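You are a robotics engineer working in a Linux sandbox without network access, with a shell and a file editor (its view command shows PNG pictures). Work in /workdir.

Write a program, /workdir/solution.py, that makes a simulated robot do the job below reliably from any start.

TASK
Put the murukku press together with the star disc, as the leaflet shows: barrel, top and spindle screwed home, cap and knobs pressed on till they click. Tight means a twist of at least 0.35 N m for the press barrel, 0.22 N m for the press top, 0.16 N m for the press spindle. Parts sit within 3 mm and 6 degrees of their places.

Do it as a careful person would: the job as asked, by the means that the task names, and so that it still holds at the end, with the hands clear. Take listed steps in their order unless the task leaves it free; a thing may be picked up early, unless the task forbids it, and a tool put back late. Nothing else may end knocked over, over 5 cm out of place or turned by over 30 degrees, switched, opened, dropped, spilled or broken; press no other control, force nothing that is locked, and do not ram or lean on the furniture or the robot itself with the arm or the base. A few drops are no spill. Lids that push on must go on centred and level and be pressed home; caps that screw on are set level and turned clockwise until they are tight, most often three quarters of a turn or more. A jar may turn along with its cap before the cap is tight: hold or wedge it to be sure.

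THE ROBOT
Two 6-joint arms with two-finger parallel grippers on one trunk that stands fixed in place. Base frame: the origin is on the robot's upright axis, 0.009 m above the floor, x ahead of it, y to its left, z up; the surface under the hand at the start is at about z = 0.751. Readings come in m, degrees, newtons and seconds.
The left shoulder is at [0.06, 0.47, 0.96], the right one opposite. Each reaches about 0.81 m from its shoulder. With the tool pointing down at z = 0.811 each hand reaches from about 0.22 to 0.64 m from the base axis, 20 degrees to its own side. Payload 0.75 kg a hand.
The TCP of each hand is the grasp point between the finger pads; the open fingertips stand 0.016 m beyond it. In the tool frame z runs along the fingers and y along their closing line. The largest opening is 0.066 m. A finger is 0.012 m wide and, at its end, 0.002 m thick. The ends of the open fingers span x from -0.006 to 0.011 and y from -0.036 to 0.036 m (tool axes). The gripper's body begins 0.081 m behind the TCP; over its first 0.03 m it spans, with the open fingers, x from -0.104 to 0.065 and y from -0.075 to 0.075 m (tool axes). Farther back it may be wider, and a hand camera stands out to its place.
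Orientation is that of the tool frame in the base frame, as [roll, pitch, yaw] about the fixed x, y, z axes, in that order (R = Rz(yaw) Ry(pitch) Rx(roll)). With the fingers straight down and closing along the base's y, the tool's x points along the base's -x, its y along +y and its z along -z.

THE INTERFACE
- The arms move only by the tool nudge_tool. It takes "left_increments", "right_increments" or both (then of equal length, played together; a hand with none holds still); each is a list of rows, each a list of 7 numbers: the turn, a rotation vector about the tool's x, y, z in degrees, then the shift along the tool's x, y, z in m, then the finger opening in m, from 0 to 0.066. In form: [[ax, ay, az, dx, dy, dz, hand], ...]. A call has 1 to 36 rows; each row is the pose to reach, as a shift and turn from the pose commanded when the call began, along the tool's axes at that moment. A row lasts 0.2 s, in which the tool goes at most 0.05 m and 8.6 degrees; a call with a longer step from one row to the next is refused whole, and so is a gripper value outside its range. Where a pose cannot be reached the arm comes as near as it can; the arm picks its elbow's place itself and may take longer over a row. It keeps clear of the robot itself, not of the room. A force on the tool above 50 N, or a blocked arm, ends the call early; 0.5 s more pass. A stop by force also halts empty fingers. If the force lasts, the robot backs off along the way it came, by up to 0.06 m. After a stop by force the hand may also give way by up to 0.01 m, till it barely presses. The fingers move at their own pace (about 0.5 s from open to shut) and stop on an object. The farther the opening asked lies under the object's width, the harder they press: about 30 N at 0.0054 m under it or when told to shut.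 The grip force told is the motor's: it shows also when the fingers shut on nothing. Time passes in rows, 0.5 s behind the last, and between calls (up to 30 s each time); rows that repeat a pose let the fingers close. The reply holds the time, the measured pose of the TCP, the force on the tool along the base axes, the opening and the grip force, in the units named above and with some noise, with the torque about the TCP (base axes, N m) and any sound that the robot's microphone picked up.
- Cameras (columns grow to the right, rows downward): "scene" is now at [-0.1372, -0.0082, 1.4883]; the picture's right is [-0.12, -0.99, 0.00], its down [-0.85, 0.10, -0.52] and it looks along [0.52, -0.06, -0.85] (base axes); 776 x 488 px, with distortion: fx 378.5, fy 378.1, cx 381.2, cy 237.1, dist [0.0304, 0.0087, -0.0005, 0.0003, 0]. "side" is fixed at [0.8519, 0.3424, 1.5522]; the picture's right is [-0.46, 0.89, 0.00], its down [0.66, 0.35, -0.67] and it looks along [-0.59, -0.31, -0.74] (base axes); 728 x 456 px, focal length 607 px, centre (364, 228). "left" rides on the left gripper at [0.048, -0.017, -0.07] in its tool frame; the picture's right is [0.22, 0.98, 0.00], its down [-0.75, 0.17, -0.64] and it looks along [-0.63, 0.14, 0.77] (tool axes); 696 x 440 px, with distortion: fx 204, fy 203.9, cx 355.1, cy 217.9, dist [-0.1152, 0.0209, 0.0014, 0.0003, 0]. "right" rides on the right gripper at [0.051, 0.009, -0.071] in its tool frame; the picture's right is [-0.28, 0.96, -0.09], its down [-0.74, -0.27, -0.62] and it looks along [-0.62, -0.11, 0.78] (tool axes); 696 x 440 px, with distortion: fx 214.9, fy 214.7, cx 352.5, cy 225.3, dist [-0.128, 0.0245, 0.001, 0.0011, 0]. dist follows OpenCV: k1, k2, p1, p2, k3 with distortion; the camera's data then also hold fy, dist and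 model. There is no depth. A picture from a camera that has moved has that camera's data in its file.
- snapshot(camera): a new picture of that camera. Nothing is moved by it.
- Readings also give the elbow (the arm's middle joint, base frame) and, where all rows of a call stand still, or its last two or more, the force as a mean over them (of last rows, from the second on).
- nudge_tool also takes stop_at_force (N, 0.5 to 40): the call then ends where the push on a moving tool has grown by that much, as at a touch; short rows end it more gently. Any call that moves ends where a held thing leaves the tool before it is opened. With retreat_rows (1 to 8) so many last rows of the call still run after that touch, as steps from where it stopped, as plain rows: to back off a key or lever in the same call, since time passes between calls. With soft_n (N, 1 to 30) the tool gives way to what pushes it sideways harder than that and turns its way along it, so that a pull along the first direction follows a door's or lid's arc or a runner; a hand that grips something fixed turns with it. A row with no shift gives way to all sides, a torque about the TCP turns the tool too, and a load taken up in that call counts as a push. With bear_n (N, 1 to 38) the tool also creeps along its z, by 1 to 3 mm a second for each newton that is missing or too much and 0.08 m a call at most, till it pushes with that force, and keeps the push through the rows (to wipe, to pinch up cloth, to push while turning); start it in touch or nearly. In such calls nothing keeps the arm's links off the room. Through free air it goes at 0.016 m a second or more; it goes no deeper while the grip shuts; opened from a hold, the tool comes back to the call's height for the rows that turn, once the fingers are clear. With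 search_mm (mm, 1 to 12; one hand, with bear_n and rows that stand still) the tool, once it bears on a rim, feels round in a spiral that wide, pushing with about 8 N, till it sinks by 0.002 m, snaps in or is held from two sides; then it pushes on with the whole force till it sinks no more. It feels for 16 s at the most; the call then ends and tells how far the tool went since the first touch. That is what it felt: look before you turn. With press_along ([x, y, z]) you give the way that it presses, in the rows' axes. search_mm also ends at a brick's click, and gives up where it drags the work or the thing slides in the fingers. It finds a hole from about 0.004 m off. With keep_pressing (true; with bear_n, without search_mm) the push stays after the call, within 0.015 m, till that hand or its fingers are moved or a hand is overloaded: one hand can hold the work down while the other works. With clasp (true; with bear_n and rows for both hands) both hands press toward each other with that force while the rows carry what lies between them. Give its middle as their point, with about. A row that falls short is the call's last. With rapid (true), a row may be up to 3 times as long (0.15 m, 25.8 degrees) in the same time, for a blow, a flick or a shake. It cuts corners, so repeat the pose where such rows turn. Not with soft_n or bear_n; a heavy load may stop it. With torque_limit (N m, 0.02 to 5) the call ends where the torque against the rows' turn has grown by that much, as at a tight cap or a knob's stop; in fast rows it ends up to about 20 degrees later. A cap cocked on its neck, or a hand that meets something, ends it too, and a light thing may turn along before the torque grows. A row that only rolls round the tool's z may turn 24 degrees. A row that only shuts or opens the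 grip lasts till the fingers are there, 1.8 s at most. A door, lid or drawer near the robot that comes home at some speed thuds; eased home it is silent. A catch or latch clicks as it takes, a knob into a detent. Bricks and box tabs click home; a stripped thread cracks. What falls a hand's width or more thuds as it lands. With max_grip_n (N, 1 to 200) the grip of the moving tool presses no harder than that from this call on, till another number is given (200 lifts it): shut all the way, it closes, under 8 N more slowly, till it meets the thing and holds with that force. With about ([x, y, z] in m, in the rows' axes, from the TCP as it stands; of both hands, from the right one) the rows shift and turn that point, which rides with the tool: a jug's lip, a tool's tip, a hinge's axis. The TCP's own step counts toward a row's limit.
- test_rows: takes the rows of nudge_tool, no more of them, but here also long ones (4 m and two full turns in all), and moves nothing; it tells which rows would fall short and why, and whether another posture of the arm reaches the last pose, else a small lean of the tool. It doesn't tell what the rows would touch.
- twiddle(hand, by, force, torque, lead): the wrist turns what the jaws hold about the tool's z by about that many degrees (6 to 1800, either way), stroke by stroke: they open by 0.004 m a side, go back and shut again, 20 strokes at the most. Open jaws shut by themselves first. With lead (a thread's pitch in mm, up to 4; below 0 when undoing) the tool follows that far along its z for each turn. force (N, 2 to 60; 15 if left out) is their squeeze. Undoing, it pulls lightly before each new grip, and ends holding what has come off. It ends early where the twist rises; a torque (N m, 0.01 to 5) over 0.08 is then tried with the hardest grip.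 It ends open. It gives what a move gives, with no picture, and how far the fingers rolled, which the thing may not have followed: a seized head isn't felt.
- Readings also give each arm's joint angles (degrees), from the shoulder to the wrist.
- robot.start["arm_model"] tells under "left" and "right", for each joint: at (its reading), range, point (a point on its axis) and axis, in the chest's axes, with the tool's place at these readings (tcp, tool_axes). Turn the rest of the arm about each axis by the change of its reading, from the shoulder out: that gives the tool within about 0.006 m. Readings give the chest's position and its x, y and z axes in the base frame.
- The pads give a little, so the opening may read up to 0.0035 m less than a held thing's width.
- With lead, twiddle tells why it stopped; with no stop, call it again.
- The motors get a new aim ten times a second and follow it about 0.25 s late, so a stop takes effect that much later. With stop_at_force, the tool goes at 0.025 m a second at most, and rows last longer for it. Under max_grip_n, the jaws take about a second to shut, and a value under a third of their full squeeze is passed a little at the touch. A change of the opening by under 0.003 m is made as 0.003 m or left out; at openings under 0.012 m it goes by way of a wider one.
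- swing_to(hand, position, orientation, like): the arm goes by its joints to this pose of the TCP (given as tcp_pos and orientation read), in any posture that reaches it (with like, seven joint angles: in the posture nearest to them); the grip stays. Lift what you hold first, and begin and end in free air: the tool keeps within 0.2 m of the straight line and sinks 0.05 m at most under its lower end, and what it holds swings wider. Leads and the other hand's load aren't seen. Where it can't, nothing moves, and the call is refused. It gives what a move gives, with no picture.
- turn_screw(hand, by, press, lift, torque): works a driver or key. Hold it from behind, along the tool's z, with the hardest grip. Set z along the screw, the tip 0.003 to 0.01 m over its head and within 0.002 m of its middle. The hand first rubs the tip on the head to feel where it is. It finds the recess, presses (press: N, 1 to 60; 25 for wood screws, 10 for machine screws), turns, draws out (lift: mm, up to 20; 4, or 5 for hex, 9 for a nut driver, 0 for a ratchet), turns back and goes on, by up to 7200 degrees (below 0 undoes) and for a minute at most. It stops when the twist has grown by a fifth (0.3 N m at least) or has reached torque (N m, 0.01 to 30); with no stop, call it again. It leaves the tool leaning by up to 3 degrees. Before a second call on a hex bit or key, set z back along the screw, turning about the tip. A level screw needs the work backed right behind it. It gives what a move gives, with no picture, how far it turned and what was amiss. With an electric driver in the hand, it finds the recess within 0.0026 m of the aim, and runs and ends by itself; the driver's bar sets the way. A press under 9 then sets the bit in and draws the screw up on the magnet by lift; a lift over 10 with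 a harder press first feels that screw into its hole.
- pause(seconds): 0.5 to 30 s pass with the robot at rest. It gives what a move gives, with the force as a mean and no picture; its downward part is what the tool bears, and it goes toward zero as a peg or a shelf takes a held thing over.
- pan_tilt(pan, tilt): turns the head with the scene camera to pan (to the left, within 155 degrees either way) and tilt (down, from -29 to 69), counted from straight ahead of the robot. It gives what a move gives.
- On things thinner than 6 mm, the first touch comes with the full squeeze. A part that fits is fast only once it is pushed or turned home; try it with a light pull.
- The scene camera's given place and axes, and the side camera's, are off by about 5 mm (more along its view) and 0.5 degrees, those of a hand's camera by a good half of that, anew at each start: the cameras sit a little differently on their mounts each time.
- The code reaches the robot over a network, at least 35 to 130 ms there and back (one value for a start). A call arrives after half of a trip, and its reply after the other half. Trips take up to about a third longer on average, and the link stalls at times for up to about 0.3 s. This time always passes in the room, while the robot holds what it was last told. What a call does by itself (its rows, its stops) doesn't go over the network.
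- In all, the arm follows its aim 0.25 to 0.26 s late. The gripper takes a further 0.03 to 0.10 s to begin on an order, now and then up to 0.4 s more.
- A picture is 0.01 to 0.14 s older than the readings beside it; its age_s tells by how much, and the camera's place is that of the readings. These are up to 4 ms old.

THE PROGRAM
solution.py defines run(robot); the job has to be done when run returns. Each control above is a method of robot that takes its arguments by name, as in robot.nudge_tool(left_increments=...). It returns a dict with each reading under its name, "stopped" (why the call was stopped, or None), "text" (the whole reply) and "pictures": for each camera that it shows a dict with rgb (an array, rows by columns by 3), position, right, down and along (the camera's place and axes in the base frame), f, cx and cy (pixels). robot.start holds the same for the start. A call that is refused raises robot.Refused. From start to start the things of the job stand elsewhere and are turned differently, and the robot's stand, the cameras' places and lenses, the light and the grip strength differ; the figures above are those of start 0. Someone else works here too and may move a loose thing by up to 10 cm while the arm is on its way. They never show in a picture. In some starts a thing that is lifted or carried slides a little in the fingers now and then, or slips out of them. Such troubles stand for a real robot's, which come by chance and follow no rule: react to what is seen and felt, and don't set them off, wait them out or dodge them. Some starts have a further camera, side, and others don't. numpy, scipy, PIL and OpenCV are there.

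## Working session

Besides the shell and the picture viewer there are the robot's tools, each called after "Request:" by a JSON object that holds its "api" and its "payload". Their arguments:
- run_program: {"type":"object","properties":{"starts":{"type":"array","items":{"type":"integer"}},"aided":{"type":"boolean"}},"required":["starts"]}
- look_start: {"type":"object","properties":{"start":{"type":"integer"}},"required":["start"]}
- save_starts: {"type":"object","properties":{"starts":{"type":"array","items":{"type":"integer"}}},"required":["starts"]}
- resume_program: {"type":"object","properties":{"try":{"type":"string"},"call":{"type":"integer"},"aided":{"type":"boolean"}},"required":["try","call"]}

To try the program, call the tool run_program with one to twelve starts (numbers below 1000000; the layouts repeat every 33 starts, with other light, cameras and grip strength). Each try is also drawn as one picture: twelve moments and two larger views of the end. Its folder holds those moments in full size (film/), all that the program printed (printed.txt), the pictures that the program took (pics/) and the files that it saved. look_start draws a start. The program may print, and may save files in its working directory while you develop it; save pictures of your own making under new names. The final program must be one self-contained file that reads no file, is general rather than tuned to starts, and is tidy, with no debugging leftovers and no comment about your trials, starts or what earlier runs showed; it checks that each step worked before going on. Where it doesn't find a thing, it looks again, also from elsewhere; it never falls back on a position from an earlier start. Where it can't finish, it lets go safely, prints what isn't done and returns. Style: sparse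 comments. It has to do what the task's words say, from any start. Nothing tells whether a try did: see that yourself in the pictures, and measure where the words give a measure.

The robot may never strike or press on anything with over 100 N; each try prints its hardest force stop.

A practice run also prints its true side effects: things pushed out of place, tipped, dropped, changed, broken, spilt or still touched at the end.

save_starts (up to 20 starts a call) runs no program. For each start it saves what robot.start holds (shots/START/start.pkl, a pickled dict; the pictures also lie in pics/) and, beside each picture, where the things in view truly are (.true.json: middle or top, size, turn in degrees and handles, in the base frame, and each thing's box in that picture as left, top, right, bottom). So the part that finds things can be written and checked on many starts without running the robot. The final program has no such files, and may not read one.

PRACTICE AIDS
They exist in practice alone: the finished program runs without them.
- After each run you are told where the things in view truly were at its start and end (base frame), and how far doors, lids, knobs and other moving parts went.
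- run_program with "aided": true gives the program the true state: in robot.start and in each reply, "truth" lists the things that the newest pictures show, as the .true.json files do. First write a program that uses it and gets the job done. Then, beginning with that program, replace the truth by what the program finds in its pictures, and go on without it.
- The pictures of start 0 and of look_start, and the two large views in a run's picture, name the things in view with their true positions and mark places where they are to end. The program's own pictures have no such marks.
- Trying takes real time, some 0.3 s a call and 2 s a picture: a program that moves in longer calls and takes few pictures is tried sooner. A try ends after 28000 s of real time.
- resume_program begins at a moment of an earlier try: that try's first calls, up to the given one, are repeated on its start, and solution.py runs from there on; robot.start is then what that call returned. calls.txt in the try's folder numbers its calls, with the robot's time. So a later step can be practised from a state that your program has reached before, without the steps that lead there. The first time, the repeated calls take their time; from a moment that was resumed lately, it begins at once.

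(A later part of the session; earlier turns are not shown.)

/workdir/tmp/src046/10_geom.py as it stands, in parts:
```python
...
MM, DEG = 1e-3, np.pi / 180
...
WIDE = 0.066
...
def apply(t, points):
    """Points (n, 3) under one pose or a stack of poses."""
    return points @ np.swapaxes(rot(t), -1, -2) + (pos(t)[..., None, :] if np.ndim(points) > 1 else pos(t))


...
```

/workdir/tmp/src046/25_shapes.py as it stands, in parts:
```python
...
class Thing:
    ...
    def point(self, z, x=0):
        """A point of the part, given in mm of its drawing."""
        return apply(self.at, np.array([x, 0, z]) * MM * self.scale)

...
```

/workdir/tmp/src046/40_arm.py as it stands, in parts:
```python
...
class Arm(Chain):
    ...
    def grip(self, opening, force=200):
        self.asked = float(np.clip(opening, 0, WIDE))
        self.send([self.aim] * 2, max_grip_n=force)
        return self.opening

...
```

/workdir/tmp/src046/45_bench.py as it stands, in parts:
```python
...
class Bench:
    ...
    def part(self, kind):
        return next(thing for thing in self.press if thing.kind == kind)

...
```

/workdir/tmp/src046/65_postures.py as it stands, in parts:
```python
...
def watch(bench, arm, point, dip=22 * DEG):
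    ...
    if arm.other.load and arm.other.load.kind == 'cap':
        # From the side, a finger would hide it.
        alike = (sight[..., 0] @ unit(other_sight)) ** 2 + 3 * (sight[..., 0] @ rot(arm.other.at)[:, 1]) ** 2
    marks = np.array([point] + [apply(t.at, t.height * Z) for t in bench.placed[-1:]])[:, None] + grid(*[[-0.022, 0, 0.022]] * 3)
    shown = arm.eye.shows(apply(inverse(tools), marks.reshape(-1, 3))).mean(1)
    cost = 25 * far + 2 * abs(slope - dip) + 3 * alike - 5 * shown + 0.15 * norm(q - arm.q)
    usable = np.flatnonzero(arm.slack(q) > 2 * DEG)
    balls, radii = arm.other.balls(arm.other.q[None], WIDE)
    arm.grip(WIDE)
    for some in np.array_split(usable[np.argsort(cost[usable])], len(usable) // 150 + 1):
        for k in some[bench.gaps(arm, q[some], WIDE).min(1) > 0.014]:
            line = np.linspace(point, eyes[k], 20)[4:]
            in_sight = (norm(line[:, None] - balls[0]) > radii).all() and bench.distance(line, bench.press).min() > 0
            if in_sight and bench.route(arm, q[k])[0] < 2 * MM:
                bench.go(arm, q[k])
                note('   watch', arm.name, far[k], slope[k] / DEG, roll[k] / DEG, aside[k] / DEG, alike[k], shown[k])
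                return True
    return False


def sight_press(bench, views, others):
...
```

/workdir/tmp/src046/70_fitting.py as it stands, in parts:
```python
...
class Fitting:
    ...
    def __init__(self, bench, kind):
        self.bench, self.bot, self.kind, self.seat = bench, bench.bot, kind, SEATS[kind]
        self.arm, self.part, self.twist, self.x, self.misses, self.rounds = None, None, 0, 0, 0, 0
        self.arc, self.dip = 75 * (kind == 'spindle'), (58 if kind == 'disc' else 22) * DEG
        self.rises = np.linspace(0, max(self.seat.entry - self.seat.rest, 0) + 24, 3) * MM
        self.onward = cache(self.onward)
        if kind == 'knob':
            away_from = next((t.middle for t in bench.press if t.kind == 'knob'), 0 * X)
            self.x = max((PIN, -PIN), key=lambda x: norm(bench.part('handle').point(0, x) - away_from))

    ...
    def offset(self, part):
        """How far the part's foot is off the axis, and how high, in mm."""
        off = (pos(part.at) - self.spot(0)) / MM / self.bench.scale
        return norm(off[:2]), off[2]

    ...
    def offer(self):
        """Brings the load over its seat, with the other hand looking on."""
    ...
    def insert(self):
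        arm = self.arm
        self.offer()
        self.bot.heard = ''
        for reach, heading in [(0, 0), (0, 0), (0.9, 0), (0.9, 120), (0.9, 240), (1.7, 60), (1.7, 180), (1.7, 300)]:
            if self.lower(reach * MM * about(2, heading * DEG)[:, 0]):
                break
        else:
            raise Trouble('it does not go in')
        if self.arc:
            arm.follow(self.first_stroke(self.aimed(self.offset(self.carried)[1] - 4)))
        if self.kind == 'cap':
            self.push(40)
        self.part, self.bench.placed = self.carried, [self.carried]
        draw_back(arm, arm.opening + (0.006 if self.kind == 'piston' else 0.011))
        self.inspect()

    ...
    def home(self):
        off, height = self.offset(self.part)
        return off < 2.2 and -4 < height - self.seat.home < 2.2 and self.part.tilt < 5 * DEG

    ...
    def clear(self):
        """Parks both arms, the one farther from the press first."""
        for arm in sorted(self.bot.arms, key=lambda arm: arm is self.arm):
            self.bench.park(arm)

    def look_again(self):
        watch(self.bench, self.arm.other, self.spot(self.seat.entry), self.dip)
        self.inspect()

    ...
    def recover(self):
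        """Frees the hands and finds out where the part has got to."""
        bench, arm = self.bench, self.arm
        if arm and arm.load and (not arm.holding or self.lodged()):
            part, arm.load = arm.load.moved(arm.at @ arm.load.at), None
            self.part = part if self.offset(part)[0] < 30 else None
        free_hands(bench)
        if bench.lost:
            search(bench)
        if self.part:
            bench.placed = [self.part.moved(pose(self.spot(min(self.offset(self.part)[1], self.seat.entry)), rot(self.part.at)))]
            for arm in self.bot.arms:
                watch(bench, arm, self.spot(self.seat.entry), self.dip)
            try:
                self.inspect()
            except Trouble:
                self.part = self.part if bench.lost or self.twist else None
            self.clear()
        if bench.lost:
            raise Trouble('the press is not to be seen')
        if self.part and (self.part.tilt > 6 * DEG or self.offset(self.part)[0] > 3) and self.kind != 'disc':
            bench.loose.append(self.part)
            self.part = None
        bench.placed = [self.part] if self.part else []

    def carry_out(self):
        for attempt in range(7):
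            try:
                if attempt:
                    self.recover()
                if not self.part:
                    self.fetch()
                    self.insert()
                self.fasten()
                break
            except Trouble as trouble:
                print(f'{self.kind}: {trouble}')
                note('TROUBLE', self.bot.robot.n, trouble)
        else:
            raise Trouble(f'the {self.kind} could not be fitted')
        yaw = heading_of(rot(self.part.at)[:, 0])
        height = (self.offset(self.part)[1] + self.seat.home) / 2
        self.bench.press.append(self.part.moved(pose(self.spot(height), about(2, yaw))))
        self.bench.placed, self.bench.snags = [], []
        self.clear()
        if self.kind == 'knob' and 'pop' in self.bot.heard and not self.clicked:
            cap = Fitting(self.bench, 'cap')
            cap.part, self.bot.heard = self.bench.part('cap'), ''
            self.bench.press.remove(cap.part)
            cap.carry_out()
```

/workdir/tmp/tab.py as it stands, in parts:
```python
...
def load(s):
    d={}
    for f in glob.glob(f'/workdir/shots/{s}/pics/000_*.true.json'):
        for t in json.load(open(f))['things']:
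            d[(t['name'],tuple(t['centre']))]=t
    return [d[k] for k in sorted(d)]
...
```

```bash
cd /workdir && cat > tmp/hd2.py <<'E'
import pickle,glob,collections
C=collections.Counter()
for d in sorted(glob.glob('runs/04[3456]*')):
    f=open(d+'/log.pkl','rb'); marks=sorted(int(x.split('_')[-1][:-4]) for x in glob.glob(d+'/mark_*.pkl'))
    while True:
        try: n,name,kw,r=pickle.load(f)
        except EOFError: break
        if r.get('heard'): C[sum(m<n for m in marks),str(r['heard'])]+=1
print(sorted(C.items()))
E
python tmp/hd2.py
cat > tmp/e47.py <<'E'
from tmp.ed import *
sub('70', """        self.onward = cache(self.onward)
""", """        self.onward, self.bot.heard = cache(self.onward), ''
""")
sub('70', """        self.offer()
        self.bot.heard = ''
""", """        self.offer()
""")
sub('70', "cap.part, self.bot.heard = self.bench.part('cap'), ''", "cap.part = self.bench.part('cap')")
sub('70', "        return off < 2.2 and -4 <", "        return off < (5 if self.clicked else 2.2) and -4 <")
sub('70', """        if self.part and (self.part.tilt > 6 * DEG or self.offset(self.part)[0] > 3) and self.kind != 'disc':
""", """        askew = self.part and (self.part.tilt > 6 * DEG or self.offset(self.part)[0] > 3) and not self.home
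        if askew and self.kind != 'disc':
""")
sub('70', """        arm.grip(WIDE)
        self.look_again()

    def press_on(self, most=0):
        \"\"\"Presses on the part's top with shut fingertips, or else rubs it lightly round to free it from a rim.\"\"\"
        self.clear()
        top = apply(self.part.at, self.part.height * Z)
""", """        arm.grip(WIDE)
        self.look_again()
        # Aslant, it jams on its way down till the higher side is pressed.
        for x in sorted((20, -20), key=lambda x: -self.part.point(0, x)[2]):
            if not self.home and self.offset(self.part)[1] < self.seat.rest - 1.5:
                self.press_on(7, x)

    def press_on(self, most=0, x=0):
        \"\"\"Presses on the part's top or bar with shut fingertips, or else rubs it lightly round to free it from a rim.\"\"\"
        self.clear()
        top = self.part.point(8, x) if x else apply(self.part.at, self.part.height * Z)
""")
E
PYTHONPATH=. python tmp/e47.py; cat src/10_geom.py src/20_view.py
```

```text
[((7, 'snap'), 35), ((8, 'pop'), 4), ((8, 'snap'), 38), ((9, 'pop'), 2), ((9, 'snap'), 33), ((9, 'thud'), 2)]
"""Puts the murukku press together with two soft arms, by eye and by touch."""
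from collections import namedtuple
from contextlib import suppress
from copy import copy
from functools import cache, cached_property
from itertools import product

import cv2
import numpy as np
from scipy import ndimage, sparse
from scipy.sparse.csgraph import connected_components
from scipy.spatial import ConvexHull, cKDTree
from scipy.spatial.transform import Rotation

MM, DEG = 1e-3, np.pi / 180
X, Y, Z = np.eye(3)
DOWN = np.diag([-1.0, 1.0, -1.0])
WIDE = 0.066
ROUGH_TABLE = 0.758


class Trouble(Exception):
    """A step did not work; it may be tried again."""


# ---------------------------------------------------------------- geometry

def norm(v):
    return np.linalg.norm(v, axis=-1)


def unit(v):
    return v / np.maximum(norm(v), 1e-12)[..., None]


def wrap(angle, period=2 * np.pi):
    return (angle + period / 2) % period - period / 2


def heading_of(v):
    return np.arctan2(v[..., 1], v[..., 0])


def turn(vector):
    return Rotation.from_rotvec(vector).as_matrix()


def turn_of(matrix):
    return Rotation.from_matrix(matrix).as_rotvec()


def uprighting(axis):
    """The least rotation that makes this axis point up."""
    across = np.cross(axis, Z)
    return turn(unit(across) * np.arctan2(norm(across), axis[2]))


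def about(axis, angle):
    """Rotation matrices about coordinate axis 0, 1 or 2."""
    angle = np.asarray(angle, float)
    i, j = (axis + 1) % 3, (axis + 2) % 3
    m = np.zeros(angle.shape + (3, 3))
    m[..., axis, axis] = 1
    m[..., i, i] = m[..., j, j] = np.cos(angle)
    m[..., j, i] = np.sin(angle)
    m[..., i, j] = -m[..., j, i]
    return m


def skew(v):
    return np.cross(np.eye(3), v[..., None, :])


def pose(p=(0, 0, 0), r=np.eye(3)):
    p = np.asarray(p, float)
    t = np.zeros(np.broadcast_shapes(p.shape[:-1], r.shape[:-2]) + (4, 4))
    t[..., :3, :3], t[..., :3, 3], t[..., 3, 3] = r, p, 1
    return t


def pos(t):
    return t[..., :3, 3]


def rot(t):
    return t[..., :3, :3]


def axis_of(t):
    return t[..., :3, 2]


def inverse(t):
    return np.linalg.inv(t)


def apply(t, points):
    """Points (n, 3) under one pose or a stack of poses."""
    return points @ np.swapaxes(rot(t), -1, -2) + (pos(t)[..., None, :] if np.ndim(points) > 1 else pos(t))


def shifted(t, by):
    return pose(pos(t) + by, rot(t))


def turned(t, r, centre):
    return pose(centre, r) @ pose(-centre) @ t


def nudged(t, step):
    return pose(pos(t) + step[:3], turn(step[3:]) @ rot(t))


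def step_between(a, b):
    return np.r_[pos(b) - pos(a), turn_of(rot(b) @ rot(a).T)]


def grid(*axes):
    return np.stack(np.meshgrid(*axes, indexing='ij'), -1).reshape(-1, len(axes))


class Chain:
    """An arm's kinematics, as it is read and as it truly is."""
    # joint zeros, base shift, camera shift, camera tilt
    SPREAD = np.r_[np.array([0.6, 0.4, 0.6, 3, 3, 3]) * DEG, [6 * MM] * 3, [0.25 * MM] * 3, [0.3 * DEG] * 2]

    def __init__(self, start, name):
        model = start['arm_model'][name]
        points = np.array(model['point'])
        upper = points[3] - points[1]
        self.name = name
        self.side = 1 if name == 'left' else -1
        self.signs = np.array([-self.side, 1, 1, -self.side, 1, -self.side])
        self.shoulder = points[1] + start['chest position']
        self.upper, self.fore = norm(upper), norm(points[5] - points[3])
        self.hand = norm(model['tcp'] - points[5])
        ahead = about(2, -self.side * model['at'][0] * DEG) @ X
        self.crook = np.arctan2(upper @ ahead, upper[2]) - model['at'][1] * DEG
        self.limits = np.delete(model['range'], 2, 0) * DEG
        self.errors, self.askew = np.zeros(len(self.SPREAD)), np.zeros(3)

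    def links(self, q):
        """Elbow, wrist and tool pose of the faultless arm."""
        base = about(2, q[..., 0])
        fore = base @ about(1, q[..., 1] + q[..., 2])
        r = fore @ about(2, q[..., 3]) @ about(1, q[..., 4]) @ about(2, q[..., 5])
        elbow = self.shoulder + self.upper * (base @ about(1, q[..., 1] + self.crook))[..., 2]
        wrist = elbow + self.fore * fore[..., 2]
        return elbow, wrist, pose(wrist + self.hand * r[..., 2], r)

    def nominal(self, q):
        return self.links(q)[2]

    def flange(self, q, errors):
        return shifted(self.nominal(q + errors[:6]), errors[6:9])

    def tool(self, q):
        return self.flange(q, self.errors)

    def camera(self, q, read, errors):
        mount = inverse(self.nominal(q)) @ read
        return self.flange(q, errors) @ nudged(pose(self.askew), np.r_[errors[9:], 0]) @ mount

    def jacobian(self, q):
        t = self.tool(q + np.vstack([np.zeros(6), 1e-5 * np.eye(6)]))
        return np.array([step_between(t[0], b) for b in t[1:]]).T / 1e-5

    def solve(self, t, wrist=None):
        """Joint readings that put the true tool at these poses, with the wrist bent to the given side or the easier."""
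        w = pos(t) - self.hand * axis_of(t) - self.errors[6:9] - self.shoulder
        a, b = self.upper, self.fore
        bend = np.arccos(np.clip((norm(w) ** 2 - a * a - b * b) / (2 * a * b), -1, 1))
        heading = np.arctan2(w[..., 1], w[..., 0])
        lift = np.arctan2(norm(w[..., :2]), w[..., 2]) - np.arctan2(b * np.sin(bend), a + b * np.cos(bend))
        m = np.swapaxes(about(2, heading) @ about(1, lift + bend), -1, -2) @ rot(t)
        down, up = (np.stack([heading, lift - self.crook, bend + self.crook,
                              np.arctan2(s * m[..., 1, 2], s * m[..., 0, 2]), s * np.arccos(np.clip(m[..., 2, 2], -1, 1)),
                              np.arctan2(s * m[..., 2, 1], -s * m[..., 2, 0])], -1) - self.errors[:6] for s in (1, -1))
        if wrist is None:
            wrist = norm(up[..., 3::2] * [1.3, 1]) - norm(down[..., 3::2] * [1.3, 1])
        return np.where(np.asarray(wrist)[..., None] >= 0, down, up)

    def slack(self, q):
        """How far the joints are from their stops, a straight elbow and a straight wrist."""
        stops = np.minimum(q - self.limits[:, 0], self.limits[:, 1] - q) - abs(self.errors[:6])
        return np.min([stops.min(-1) - 3 * DEG, q[..., 2] - self.crook - 16 * DEG, abs(q[..., 4]) - 12 * DEG], 0)

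    def joints(self, reply):
        """The joint readings, made finer with the tool's reading."""
        q = np.delete(reply[self.name + '_joint angles'], 2) * self.signs * DEG
        read = pose(reply[self.name + '_tcp_pos'],
                    Rotation.from_euler('xyz', reply[self.name + '_orientation'], degrees=True).as_matrix())
        t = self.nominal(q + np.vstack([np.zeros(6), 1e-5 * np.eye(6)]))
        weight = np.r_[[15.0] * 3, [1.0] * 3]
        j = np.array([step_between(t[0], b) * weight for b in t[1:]]).T / 1e-5
        return q + np.linalg.solve(j.T @ j + np.eye(6), j.T @ (step_between(t[0], read) * weight))


# ---------------------------------------------------------------- pictures

def sample(image, pixels, mode=cv2.INTER_LINEAR):
    """The image at pixels (..., 2); zero outside it."""
    flat = np.asarray(pixels, np.float32).reshape(-1, 2)
    padded = np.zeros((len(flat) // 1024 + 1, 1024, 2), np.float32)
    padded.reshape(-1, 2)[:len(flat)] = flat
    out = cv2.remap(image, padded, None, mode)
    return out.reshape((-1,) + image.shape[2:])[:len(flat)].reshape(pixels.shape[:-1] + image.shape[2:])


def tone_of(rgb):
    return cv2.GaussianBlur(cv2.log(rgb.astype(np.float32) + 40), (0, 0), 0.5)


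def grain_of(tone, faint=0.015):
    """Edge direction as a doubled angle, of length near 1 on a clear edge, and how speckled the picture is."""
    gx, gy = (cv2.Sobel(tone, -1, *d, scale=1 / 8) for d in ((1, 0), (0, 1)))
    xx, xy, yy = (cv2.transform(a * b, np.ones((1, 3)) / 3) for a, b in ((gx, gx), (gx, gy), (gy, gy)))
    c, s, power = xx - yy, 2 * xy, xx + yy
    level = 0.5 * (power + cv2.dilate(power, np.ones((3, 3)))) + faint ** 2
    speckle = cv2.blur(power, (3, 3)) - cv2.magnitude(cv2.blur(c, (3, 3)), cv2.blur(s, (3, 3)))
    return np.array([c / level, s / level, speckle / (speckle + 0.04 ** 2)])


class View:
    """A picture with its camera."""

    def __init__(self, picture, chain=None, q=None, opening=None):
        self.rgb = np.ascontiguousarray(picture['rgb'], np.uint8)
        self.focal = np.array([picture['f'], picture.get('fy', picture['f'])], float)
        self.centre = np.array([picture['cx'], picture['cy']], float) - 0.5
        self.dist = np.array(picture.get('dist', np.zeros(5)), float)
        axes = np.array([picture['right'], picture['down'], picture['along']], float).T
        self.read = self.pose = pose(picture['position'], Rotation.from_matrix(axes).as_matrix())
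        self.chain, self.q, self.opening = chain, q, opening
        self.free = np.ones(self.rgb.shape[:2], np.uint8)
        if chain:
            self.pose = chain.camera(q, self.read, chain.errors)
            self.mask_fingers()

    def mask_fingers(self, *hands):
        """Marks what is hidden by the camera's own fingers, and by those of these hands (pose, opening)."""
        h, w = self.free.shape
        self.free = np.pad(np.ones((h - 6, w - 6), np.uint8), 3)
        rays = self.rays(grid(np.arange(1.5, h, 4), np.arange(1.5, w, 4))[:, ::-1])
        for tool, opening in ((self.chain.tool(self.q), self.opening), *hands):
            for side in (1, -1):
                corners = apply(tool, (FINGER.reshape(-1, 3) + opening / 2 * Y) * [1, side, 1])
                cone = ConvexHull(np.vstack([corners - pos(self.pose), 0 * X]))
                outside = (rays @ cone.equations[abs(cone.equations[:, 3]) < 1e-9, :3].T).max(1)
                self.free &= cv2.resize(outside.reshape(-1, (w + 2) // 4), (w, h)) > 0.014

    def relative(self, frame):
        view = copy(self)
        view.pose = inverse(frame) @ self.pose
        return view

    def project(self, points):
        c = (points - pos(self.pose)) @ rot(self.pose)
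        depth = np.maximum(c[..., 2], 1e-3)
        x, y = c[..., 0] / depth, c[..., 1] / depth
        k1, k2, p1, p2, k3 = self.dist
        r = x * x + y * y
        gain = 1 + r * (k1 + r * (k2 + r * k3))
        u = np.stack([x * gain + 2 * p1 * x * y + p2 * (r + 2 * x * x),
                      y * gain + 2 * p2 * x * y + p1 * (r + 2 * y * y)], -1) * self.focal + self.centre
        return np.where(((depth < 0.004) | (r > 9))[..., None], -1e4, u)

    def rays(self, pixels):
        flat = ((np.asarray(pixels, float) - self.centre) / self.focal).reshape(-1, 1, 2)
        xy = cv2.undistortPointsIter(flat, np.eye(3), self.dist, None, None, (3, 30, 1e-6))[:, 0]
        return (unit(np.c_[xy, np.ones(len(xy))]) @ rot(self.pose).T).reshape(np.shape(pixels)[:-1] + (3,))

    def shows(self, points):
        return sample(self.free, self.project(points), cv2.INTER_NEAREST) > 0

    def scale_at(self, point):
        """Metres to a pixel."""
        return norm(point - pos(self.pose)) / self.focal[0]

    def normals(self, points, tangents):
        """The pixels of edge points, and the edges' normals there."""
        pixels = self.project(points)
        along = unit(self.project(points + 1e-4 * tangents) - pixels)
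        return pixels, along[..., ::-1] * [1, -1]

    def patch(self, pixels, margin):
        """The picture's tone round these pixels, and where that part begins."""
        size = self.free.shape[::-1]
        low = np.clip(pixels.min(0) - margin, 0, np.subtract(size, 2)).astype(int)
        high = np.clip(pixels.max(0) + margin, low + 2, size).astype(int)
        return tone_of(self.rgb[low[1]:high[1], low[0]:high[0]]), low

    def grain_at(self, points, blur):
        pixels = self.project(points)
        tone, corner = self.patch(pixels.reshape(-1, 2), 5)
        grain = np.dstack(grain_of(tone))
        return sample(cv2.GaussianBlur(grain, (0, 0), blur) if blur else grain, pixels - corner)

    def nearest_edges(self, pixels, normals, reach):
        """How far along each normal the likeliest edge lies, and how clear it is."""
        offsets = np.arange(-np.ceil(2 * reach + 2), np.ceil(2 * reach + 2) + 0.1, 0.5)
        line = pixels[:, None] + offsets[:, None] * normals[:, None]
        aside = normals[:, None, ::-1] * [1, -1]
        tone, corner = self.patch(pixels, offsets[-1] + 5)
        light = np.exp(sum(sample(tone, line - corner + k * aside, cv2.INTER_CUBIC) for k in (-1, 0, 1)) / 3)
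        slope = np.sqrt(((light[:, 2:] - light[:, :-2]) ** 2).mean(2))
        before, here, after = slope[:, :-2], slope[:, 1:-1], slope[:, 2:]
        peak = (here >= before) & (here > after) & (sample(self.free, line[:, 2:-2], cv2.INTER_NEAREST) > 0)
        where = offsets[2:-2] + 0.25 * (after - before) / np.maximum(2 * here - before - after, 1e-6) * peak
        contrast = here / light[:, 2:-2].mean(2)
        clear = peak * contrast ** 2 / (contrast ** 2 + 0.02 ** 2)
        best = np.arange(len(pixels)), np.argmax(clear * contrast ** 0.3 * np.exp(-0.5 * (where / reach) ** 2), 1)
        return where[best], clear[best]


def fit_edges(edges, x, spread, reaches):
    """Moves parameters x till a model's edges lie on the pictures'. Returns them and their covariance.

    edges(x) yields (view, place, tangents), where place(x) gives the edge points."""
    centre, spread = np.array(x, float), np.asarray(spread, float)
    x, cover = centre.copy(), np.diag(spread ** 2)
    for reach in reaches:
        rows, misses, weights = [np.zeros((0, len(x)))], [[]], [[]]
        for view, place, tangents in edges(x):
            if len(tangents):
                pixels, normals = view.normals(place(x), tangents)
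                miss, weight = view.nearest_edges(pixels, normals, reach)
                moved = view.project(np.array([place(x + d) for d in np.diag(spread * 1e-3)]))
                rows.append(((moved - pixels) * normals).sum(2).T * 1e3)
                misses.append(miss)
                weights.append(weight)
        rows, misses, weights = np.vstack(rows), np.concatenate(misses), np.concatenate(weights)
        step = np.zeros(len(x))
        for width in (1.0, 0.6, 0.4, 0.4):
            w = weights / (1 + ((misses - rows @ step) / max(reach * width, 0.6)) ** 2) ** 2
            inv = np.linalg.inv((rows.T * w) @ rows + np.eye(len(x)))
            step = inv @ ((rows.T * w) @ misses - (x - centre) / spread)
        x, cover = x + step * spread, inv * np.outer(spread, spread)
    return x, cover
```

```bash
cd /workdir && cat src/25_shapes.py src/30_calib.py src/50_survey.py
```

```text
# ---------------------------------------------------------------- shapes

class Lathe:
    """A profile (radius, height; mm, anticlockwise) turned about z, drawn out along x by stretch and set at x."""
    CELL, BORDER = 0.25 * MM, 30 * MM

    def __init__(self, profile, stretch=0, x=0):
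        self.profile, self.stretch, self.x = np.array(profile, float) * MM, stretch * MM, x * MM

    @cached_property
    def field(self):
        size = ((self.profile.max(0) + [self.BORDER, 2 * self.BORDER]) / self.CELL).astype(int)
        solid = np.zeros(size[::-1], np.uint8)
        cv2.fillPoly(solid, [np.int32((self.profile + [0, self.BORDER]) / self.CELL * 16)], 1, shift=4)
        outside, inside = ndimage.distance_transform_edt(1 - solid), ndimage.distance_transform_edt(solid)
        return np.float32((outside - inside + solid) * self.CELL)

    def distance(self, p):
        r = np.hypot(np.maximum(abs(p[..., 0] - self.x) - self.stretch, 0), p[..., 1])
        cell = np.stack([r, p[..., 2] + self.BORDER], -1) / self.CELL
        within = np.clip(cell, 0, np.array(self.field.shape[::-1]) - 1.01)
        return sample(self.field, within) + norm(cell - within) * self.CELL

    def edges(self, eye, spacing):
        """Points and tangents of the creases and outlines that face the eye, and the profile index of each."""
        eye = eye - self.x * X
        ahead = np.roll(self.profile, -1, 0) - self.profile
        normal = unit(ahead[:, ::-1] * [1, -1])
        earlier = np.roll(normal, 1, 0)
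        radius = self.profile[:, 0]
        counts = np.ceil((2 * np.pi * radius + 4 * self.stretch) / spacing * (radius > 0)).astype(int)
        k = np.repeat(np.arange(len(radius)), counts)
        r, share = radius[k], np.concatenate([(np.arange(n) + 0.5) / n for n in counts if n])
        half, run = np.where(share < 0.5, 1, -1), share % 0.5 * (2 * np.pi * r + 4 * self.stretch)
        angle = np.minimum(run / r, np.pi)
        out = half[:, None] * np.c_[np.sin(angle), -np.cos(angle), 0 * r]
        points = r[:, None] * out + np.c_[half * (self.stretch - run + angle * r), 0 * r, self.profile[k, 1]]
        sight = unit(eye - points)
        sight = np.c_[(sight * out).sum(1), sight[:, 2]]
        a, b = (sight * normal[k]).sum(1), (sight * earlier[k]).sum(1)
        convex = (earlier[:, 0] * normal[:, 1] > earlier[:, 1] * normal[:, 0])[k]
        sharp = ((normal * earlier).sum(1) < 0.65)[k]
        keep = (a * b < 0) & convex | (a > 0) & (b > 0) & sharp
        found = [(points[keep], np.cross(Z, out[keep]), k[keep].astype(float))]

        counts = np.round(norm(ahead) / spacing * (radius > 0)).astype(int)
        k = np.repeat(np.arange(len(radius)), counts)
        share = np.concatenate([(np.arange(n) + 0.5) / max(n, 1) for n in counts])
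        r, z = (self.profile[k] + share[:, None] * ahead[k]).T
        with np.errstate(all='ignore'):
            swing = np.arccos((r + (z - eye[2]) * normal[k, 1] / normal[k, 0]) / norm(eye[:2]))
        keep = np.isfinite(swing) & (normal[k, 0] > 0)
        for side in (1, -1):
            angle = np.arctan2(eye[1], eye[0]) + side * swing[keep]
            out = np.c_[np.cos(angle), np.sin(angle), 0 * angle]
            points = r[keep, None] * out + np.c_[np.sign(out[:, 0]) * self.stretch, 0 * angle, z[keep]]
            found.append((points, unit(ahead[k[keep], :1] * out + ahead[k[keep], 1:] * Z), (k + share)[keep]))
        points, tangents, index = (np.concatenate(column) for column in zip(*found))
        return points + self.x * X, tangents, index


class Slab:
    """A board, by the pose of its underside and its sides in mm."""

    def __init__(self, at, sides):
        self.at, self.half = at, np.array(sides) * MM / 2
        self.middle, self.extent = apply(at, self.half * Z), norm(self.half)

    def distance(self, points, inset=0):
        beyond = abs((points - self.middle) @ rot(self.at)) - self.half + inset * (X + Y)
        return norm(np.maximum(beyond, 0)) + np.minimum(beyond.max(-1), 0)


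class Thing:
    """A part where it is believed to be."""

    def __init__(self, kind, at, scale=1.0):
        self.kind, self.at, self.scale = kind, at, scale
        self.lathes = SHAPES[kind]

    def moved(self, at):
        return Thing(self.kind, at, self.scale)

    @property
    def height(self):
        return self.scale * max(lathe.profile[:, 1].max() for lathe in self.lathes)

    @property
    def radius(self):
        return self.scale * max(lathe.profile[:, 0].max() + lathe.stretch for lathe in self.lathes)

    @property
    def extent(self):
        return np.hypot(self.radius, self.height / 2)

    @property
    def middle(self):
        return apply(self.at, self.height / 2 * Z)

    @property
    def tilt(self):
        return np.arccos(np.clip(axis_of(self.at)[2], -1, 1))

    def point(self, z, x=0):
        """A point of the part, given in mm of its drawing."""
        return apply(self.at, np.array([x, 0, z]) * MM * self.scale)

    def distance(self, points):
        local = (points - pos(self.at)) @ rot(self.at) / self.scale
        return self.scale * np.min([lathe.distance(local) for lathe in self.lathes], 0)

    def hides(self, points, eye):
        way = unit(eye - points)
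        nearest = ((self.middle - points) * way).sum(1)
        test = (norm(points + nearest[:, None] * way - self.middle) < self.extent) & (nearest > -self.extent)
        if not test.any():
            return test
        first = np.maximum(nearest[test] - self.extent, 0.8 * MM)[:, None]
        lengths = first + (nearest[test, None] + self.extent - first) * np.linspace(0, 1, 36) ** 1.4
        hidden = np.zeros(len(points), bool)
        hidden[test] = (self.distance(points[test, None] + lengths[..., None] * way[test, None]) < -0.25 * MM).any(1)
        return hidden

    def edges(self, eye, spacing, others=()):
        """The edge points and tangents that are seen from the eye."""
        local_eye = (eye - pos(self.at)) @ rot(self.at) / self.scale
        found = [lathe.edges(local_eye, max(spacing, self.extent / 30)) for lathe in self.lathes]
        points = apply(self.at, self.scale * np.vstack([f[0] for f in found]))
        tangents = np.vstack([f[1] for f in found]) @ rot(self.at).T
        for thing in (self, *others):
            seen = ~thing.hides(points, eye)
            points, tangents = points[seen], tangents[seen]
        return points, tangents

    def edges_in(self, view, others=()):
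        points, tangents = self.edges(pos(view.pose), 2 * view.scale_at(self.middle), others)
        seen = view.shows(points)
        return points[seen], tangents[seen]

    def thread_in(self, view, others):
        """Points on the spindle's thread, which glitters."""
        facing = heading_of(apply(inverse(self.at), pos(view.pose)))
        angle, height = grid(facing + np.array([-0.55, 0, 0.55]), np.arange(3, 47, 1.7) * MM).T
        points = apply(self.at, self.scale * (5.5 * MM * about(2, angle)[..., 0] + height[:, None] * Z))
        return points[np.all([view.shows(points), *(~t.hides(points, pos(view.pose)) for t in others)], 0)]

    def skin(self):
        """Points on the surface."""
        rings = [about(2, np.arange(12) * 30 * DEG)[:, None] @ np.insert(lathe.profile, 1, 0, 1)[..., None]
                 for lathe in self.lathes]
        points = [ring.reshape(-1, 3) + (lathe.x + lathe.stretch * np.sign(ring.reshape(-1, 3))) * X
                  for ring, lathe in zip(rings, self.lathes)]
        return apply(self.at, self.scale * np.unique(np.vstack(points), axis=0))

    def flipped(self):
        return self.moved(self.at @ pose(self.height * Z, about(0, np.pi)))

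    def agreement(self, views, others=(), moves=None, blur=0):
        """How well the views' edges bear the thing out, from 0 to 1; or that after each of some small moves a view."""
        matches, count = np.zeros(moves[0].shape[:-2] if moves else ()), 10
        for view, move in zip(views, moves or [np.eye(4)] * len(views)):
            points, tangents = self.edges_in(view, others)
            if len(points):
                (x, y), grain = view.normals(points, tangents)[1].T, view.grain_at(apply(move, points), blur)
                matches += grain[..., 0] @ (x * x - y * y) + grain[..., 1] @ (2 * x * y)
                count += len(points)
            thread = self.thread_in(view, others) if self.kind == 'spindle' else ()
            if len(thread):
                matches += len(points) / 200 * view.grain_at(apply(move, thread), blur)[..., 2].sum(-1)
        return matches / count

    def fitted(self, *arguments, **options):
        return fit_together([self], *arguments, **options)[0]


def group_agreement(things, views, others, *arguments):
    return np.mean([t.agreement(views, [o for o in (*things, *others) if o is not t], *arguments) for t in things], 0)


def scan(things, views, shift, tilt, others):
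    """Tries many moves with shifts and tilts about so large. Returns the best one's score and the things after it.

    Two cameras' lines of sight never quite meet, so the gap between them is sought as well."""
    chance, steps, middle = np.random.default_rng(), np.zeros((1, 7)), things[-1].middle
    gaps = np.outer([0.5, -0.5], unit(np.cross(pos(views[0].pose) - middle, pos(views[-1].pose) - middle)))
    spread = np.r_[shift * np.ones(3), tilt * np.ones(3), 0.8 * MM]
    count = 25 * np.count_nonzero(spread) ** 2
    for share, blur in ((1, 2.5), (0.5, 2), (0.3, 1.4), (0.18, 1), (0.1, 0.6)):
        steps = np.vstack([steps, chance.choice(steps, count) + share * spread * chance.normal(size=(count, 7))])
        moves = pose(middle + steps[:, :3], turn(steps[:, 3:6])) @ pose(-middle)
        scores = group_agreement(things, views, others, [shifted(moves, steps[:, 6:] * gap) for gap in gaps], blur)
        order = np.argsort(0.002 * norm(steps / (spread + 1e-9)) ** 2 - scores)
        steps = steps[order[:20]]
    views = [view.relative(pose(steps[0, 6] * gap)) for view, gap in zip(views, gaps)]
    things = fit_together([t.moved(moves[order[0]] @ t.at) for t in things], views, shift, tilt / 3, (2, 1.3, 1), others)
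    return group_agreement(things, views, others), things


def fit_together(things, views, shift, tilt=0, reaches=(3, 1.5, 1), others=(), growth=0):
    """The things, moved as one onto their edges in the views; shift, tilt and growth tell how far they may be off."""
    middle = things[-1].middle

    def placed(x):
        r = turn(x[3:6])
        return [Thing(t.kind, pose(middle + x[:3] + (1 + x[6]) * r @ (pos(t.at) - middle), r @ rot(t.at)),
                      t.scale * (1 + x[6])) for t in things]

    def edges(x):
        group = placed(x)
        for view in views:
            found = [t.edges_in(view, [o for o in (*group, *others) if o is not t]) for t in group]
            points, tangents = (np.vstack(column) for column in zip(*found))
            local = (points - middle - x[:3]) @ turn(x[3:6]) / (1 + x[6])
            yield view, lambda y, local=local: middle + y[:3] + (1 + y[6]) * local @ turn(y[3:6]).T, tangents

    spread = np.r_[shift * np.ones(3), tilt * np.ones(3), growth] + 1e-6
    return placed(fit_edges(edges, np.zeros(7), spread, reaches)[0])


# ---------------------------------------------------------------- self-calibration

CARD_WIDTH, CARD_HEIGHT, CARD_LEAN = 0.42, 0.297, 0.52


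def card_pose(x, y, yaw, z):
    """The leaflet's frame: origin amid its lower edge, x to the right, y up the page."""
    return pose(np.stack(np.broadcast_arrays(x, y, z), -1), about(2, yaw - 90 * DEG) @ about(0, 90 * DEG - CARD_LEAN))


def card_rim(inset):
    u = np.linspace(-1, 1, 14) * (CARD_WIDTH / 2 - 0.01)
    v = np.linspace(0.01, CARD_HEIGHT - 0.01, 12)
    return np.vstack([grid(u, [inset, CARD_HEIGHT - inset], [0]),
                      grid([inset - CARD_WIDTH / 2, CARD_WIDTH / 2 - inset], v, [0])])


def find_card(view):
    """The leaflet's pose, and by how much its margin is whiter than what lies round it."""
    white = view.rgb.min(2).astype(np.float32)
    face = grid(np.linspace(-0.19, 0.19, 7), np.linspace(0.02, 0.27, 5), [0])
    tries = grid(np.arange(0.36, 0.8, 0.012), np.arange(-0.4, 0.5, 0.012), np.arange(-24, 25, 3) * DEG,
                 ROUGH_TABLE + np.array([-0.012, 0.012]))
    for step in (0.012, 0.008, 0.005, 0.002):
        t = card_pose(*tries.T)
        inner, outer, paper = (np.vstack([sample(white, view.project(apply(some, p))) for some in np.array_split(t, 50)])
                               for p in (card_rim(max(step, 0.004)), card_rim(-max(step, 0.004)), face))
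        contrast = np.clip(inner - outer, -30, 50).mean(1)
        best = tries[np.argmax(contrast + 0.2 * paper.mean(1) - 0.3 * outer.mean(1))]
        tries = best + grid(*[np.arange(-4, 5)] * 4) * np.array([0.4, 0.4, 2, 0.4]) * step
    return card_pose(*best[:3], ROUGH_TABLE), contrast.max()


def sight_fingers(chain, views):
    """Finds where the hand's camera truly sits, by the outline of its own open fingers."""
    eye, grey = views[0].relative(chain.tool(views[0].q)), np.float32(sum(view.rgb.mean(2) for view in views))
    rim = np.linspace(FINGERTIP[:-1], FINGERTIP[1:], 14)[2:-2].reshape(-1, 3) + WIDE / 2 * Y
    rim, along = np.vstack([rim, rim * [1, -1, 1]]), np.tile(unit(np.diff(FINGERTIP, axis=0)), (10, 1))
    normals, best = eye.normals(rim, np.vstack([along, along * [-1, 1, -1]]))[1], np.zeros(3)
    for step, reach in ((1.5, 2.5), (0.4, 1.2), (0.1, 1)):
        tries = best + grid(*[np.arange(-10, 11)] * 3) * step * MM
        pixels = eye.project(rim + tries[:, None])
        best = tries[(sample(grey, pixels - reach * normals) - sample(grey, pixels + reach * normals)).sum(1).argmax()]
    chain.askew = chain.askew + chain.errors[9:12] - best


def plane_features(view, plane, size, pitch):
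    """SIFT features of a view that is laid flat onto a plane: their places in it and their descriptors."""
    w, h = (int(s / pitch) for s in size)
    cells = grid(np.arange(h), np.arange(w), [0])[:, [1, 0, 2]] * pitch
    pixels = view.project(apply(plane, cells)).reshape(h, w, 2)
    flat = sample(cv2.cvtColor(view.rgb, cv2.COLOR_RGB2GRAY), pixels, cv2.INTER_CUBIC)
    mask = cv2.erode(sample(view.free, pixels, cv2.INTER_NEAREST), np.ones((9, 9)))
    keys, codes = cv2.SIFT_create(900, contrastThreshold=0.02).detectAndCompute(flat, mask)
    small = [i for i, k in enumerate(keys) if k.size < 14]
    if len(small) < 8:
        return np.zeros((0, 2)), None
    return (np.array([keys[i].pt for i in small]) - 0.25) * pitch, codes[small]


def match_features(first, second, tolerance):
    (p, d), (q, e) = first, second
    if d is None or e is None:
        return np.zeros((0, 2), int)
    cost = (d * d).sum(1)[:, None] + (e * e).sum(1) - 2 * d @ e.T
    cost[(abs(p[:, :1] - q[:, 0]) > 0.07) | (abs(p[:, 1:] - q[:, 1]) > 0.07)] = 4e5
    best, mate = np.partition(cost, 1, axis=1), cost.argmin(1)
    mutual = cost.argmin(0)[mate] == np.arange(len(p))
    good = np.flatnonzero(mutual & (best[:, 0] < np.minimum(0.55 * best[:, 1], 6e4)))
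    if len(good) >= 8:
        _, inliers = cv2.findHomography(p[good] / MM, q[mate[good]] / MM, cv2.RANSAC, tolerance / MM)
        good = good[inliers.ravel() > 0]
    return np.c_[good, mate[good]] if len(good) >= 8 else np.zeros((0, 2), int)


def plane_tracks(views, plane, size, pitch, tolerance):
    """Points near a plane that three or more views show: (view, point, ray in the camera) and the points."""
    features = [plane_features(v, plane, size, pitch) for v in views]
    first = np.cumsum([0] + [len(f[0]) for f in features])
    pairs = np.vstack([match_features(features[i], features[j], tolerance) + first[[i, j]]
                       for i in range(len(views)) for j in range(i)])
    graph = sparse.coo_matrix((np.ones(len(pairs)), pairs.T), shape=(first[-1],) * 2)
    label = connected_components(graph, directed=False)[1]
    keep = np.bincount(label)[label] >= 3
    seen_by = np.repeat(np.arange(len(views)), np.diff(first))[keep]
    spots = apply(plane, np.pad(np.vstack([f[0] for f in features])[keep], ((0, 0), (0, 1))))
    _, one, point = np.unique(label[keep], return_index=True, return_inverse=True)
    cameras = np.array([v.pose for v in views])[seen_by]
    return seen_by, point, unit(np.einsum('nji,nj->ni', rot(cameras), spots - pos(cameras))), spots[one]


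def blocks(values, first_column, width):
    """A sparse matrix with one block (rows, columns) a sighting, starting at the given columns."""
    n, rows, columns = values.shape
    index = np.broadcast_to(first_column[:, None, None] + np.arange(columns), values.shape)
    return sparse.csr_matrix((values.ravel(), index.ravel(), np.arange(n * rows + 1) * columns), (n * rows, width))


def adjust(views, chains, seen_by, point, rays, points):
    """Bundle adjustment of both arms' errors and the head camera's. Returns the points and how often each fits."""
    n = len(Chain.SPREAD)
    jitter = np.tile([0.12 * MM] * 3 + [0.03 * DEG] * 3, (len(views), 1))
    spread = np.r_[Chain.SPREAD, Chain.SPREAD, [6 * MM] * 3, [0.5 * DEG] * 3, jitter.ravel()]
    x, first_guess = np.zeros(len(spread)), points

    def place(view, errors):
        t = view.chain.camera(view.q, view.read, errors[:n]) if view.chain else nudged(view.read, errors[:6])
        return nudged(t, errors[-6:])

    owned = [np.r_[chains.index(v.chain) * n + np.arange(n) if v.chain else 2 * n + np.arange(6),
                   2 * n + 6 * (i + 1) + np.arange(6)] for i, v in enumerate(views)]
    for scale in np.maximum(0.05 * 0.6 ** np.arange(16), 0.0012):
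        cameras = np.array([place(v, x[own]) for v, own in zip(views, owned)])
        moves = np.zeros((len(views), 6, len(x)))
        for v, own, t, move in zip(views, owned, cameras, moves):
            move[:, own] = np.array([step_between(t, place(v, x[own] + d)) for d in 1e-5 * np.eye(len(own))]).T / 1e-5
        moves = moves.reshape(-1, len(x))
        sight = points[point] - pos(cameras)[seen_by]
        seen, expected = np.einsum('nij,nj->ni', rot(cameras)[seen_by], rays), unit(sight)
        miss = expected - seen
        weight = 1 / np.sqrt(1 + (norm(miss) / scale) ** 2)[:, None, None] / 0.0015
        across = (np.eye(3) - expected[:, :, None] * expected[:, None]) / norm(sight)[:, None, None]
        jc = blocks(np.concatenate([-across, skew(seen)], 2) * weight, 6 * seen_by, 6 * len(views))
        jp = blocks(across * weight, 3 * point, points.size)
        residual = (miss * weight[:, 0]).ravel()
        hp = (jp.T @ jp + 10 * sparse.identity(points.size)).tobsr((3, 3))
        hp.data = np.linalg.inv(hp.data)
        mixed = jc.T @ jp
        gp = -jp.T @ residual - 10 * (points - first_guess).ravel()
        reduced = moves.T @ (jc.T @ jc - mixed @ hp @ mixed.T).toarray() @ moves + np.diag(spread ** -2)
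        dx = np.linalg.solve(reduced, moves.T @ (-jc.T @ residual - mixed @ (hp @ gp)) - x / spread ** 2)
        x = x + dx
        astray = norm(x[-jitter.size:].reshape(-1, 6) / jitter)
        spread[-jitter.size:] = (jitter * np.clip(astray / 2.5, 1, 100)[:, None]).ravel()
        points = points + (hp @ (gp - mixed.T @ (moves @ dx))).reshape(-1, 3)
    for i, chain in enumerate(chains):
        chain.errors = x[i * n:(i + 1) * n]
    for v, own in zip(views, owned):
        v.pose = place(v, x[own])
        if v.chain:
            v.mask_fingers()
    return points, norm(miss) < 0.003


def calibrate(views, chains, card):
    """Finds the arms' errors from the print on the leaflet and the marks on the table."""
    for chain in chains:
        sight_fingers(chain, [view for view in views if view.chain is chain])
    on_card = plane_tracks(views, card @ pose([-0.24, -0.02, 0]), (0.48, 0.34), 1.0 * MM, 1.5 * MM)
    on_table = plane_tracks(views, pose([pos(card)[0] - 0.28, -0.62, ROUGH_TABLE + 0.005]), (0.54, 1.2), 1.3 * MM, 3 * MM)
    count = len(on_card[3])
    on_table[1][:] += count
    seen_by, point, rays, points = (np.concatenate(both) for both in zip(on_card, on_table))
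    points, fits = adjust(views, chains, seen_by, point, rays, points)
    sure = np.bincount(point[fits], minlength=len(points)) >= 4
    return points[:count][sure[:count]], points[count:][sure[count:]], np.bincount(seen_by[fits], minlength=len(views))


def card_through(points, card):
    """The leaflet's pose, moved onto these points of its print."""
    for _ in range(3):
        off = (points - np.median(points, 0)) @ axis_of(card)
        near = points[abs(off - np.median(off)) < 0.012]
        normal = np.linalg.svd(near - near.mean(0), full_matrices=False)[2][2]
        card = card_pose(*pos(card)[:2], wrap(heading_of(normal), np.pi), ROUGH_TABLE)
        card = shifted(card, (near.mean(0) - pos(card)) @ axis_of(card) / axis_of(card)[0] * X)
    return card


# ---------------------------------------------------------------- looking round

def look_for_card(bot):
    for pan, tilt in ((0, 47), (15, 40), (-15, 40), (0, 55)):
        bot.call('pan_tilt', pan=pan, tilt=tilt)
        bot.call('pause', seconds=0.5)
        view = bot.look()
        card, contrast = find_card(view)
        if contrast > 12:
            return view, card
    raise Trouble('the leaflet is not to be seen')


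def steepness(eye, points):
    """The weight of a view for mapping these points from above."""
    return np.clip(unit(eye - points)[..., 2] - 0.62, 0, 1)


def viewpoints(bench, arm, spots, count, heights, marks=None):
    """Varied postures from which the hand's camera covers these spots of the table, and shows the marks."""
    chance, tries = np.random.default_rng(), 90 * count
    p = chance.choice(spots, tries) + chance.uniform([-0.06, -0.06, heights[0]], [0.06, 0.06, heights[1]], (tries, 3))
    yaw, lean, roll = chance.uniform([-100, -38, -28], [100, 28, 28], (tries, 3)).T * DEG
    q = arm.solve(pose(p, about(2, heading_of(p - arm.shoulder)) @ about(1, -lean) @ about(0, roll) @ about(2, yaw) @ DOWN), 1)
    q = q[arm.slack(q) > 3 * DEG]
    q = q[bench.gaps(arm, q, WIDE).min(1) > 0.025]
    tools = arm.tool(q)
    cover = arm.eye.shows(apply(inverse(tools), spots)) * steepness(pos(tools @ arm.eye.pose)[:, None], spots)
    bonus = 1 if marks is None else 0.3 + np.sqrt(arm.eye.shows(apply(inverse(tools), marks)).mean(1))
    chosen = []
    for lot in np.array_split(np.arange(len(q)), count)[:len(q)]:
        gain = bonus * (cover / (0.15 + cover[chosen].sum(0)) ** 1.5).sum(1)
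        chosen.append(lot[gain[lot].argmax()])
    return q[sorted(chosen, key=lambda k: -arm.side * q[k, 0])]


def sweep(bench, arm, postures):
    views = []
    for q in postures:
        bench.go(arm, q)
        views.append(arm.look())
    bench.park(arm)
    return views


def look_round(bench, count):
    views = []
    marks = apply(bench.card, grid(np.linspace(-0.18, 0.18, 6), np.linspace(0.03, 0.27, 4), [0]))
    for arm in bench.bot.arms:
        spots = apply(bench.middle, grid(np.arange(-0.13, 0.22, 0.03), arm.side * np.arange(-0.04, 0.5, 0.03), [0]))
        spots = spots[(spots - pos(bench.card)) @ axis_of(bench.card) > -0.03 if arm.side > 0 else slice(None)]
        views += sweep(bench, arm, viewpoints(bench, arm, spots, count, (0.16, 0.22), marks))
    return views
```

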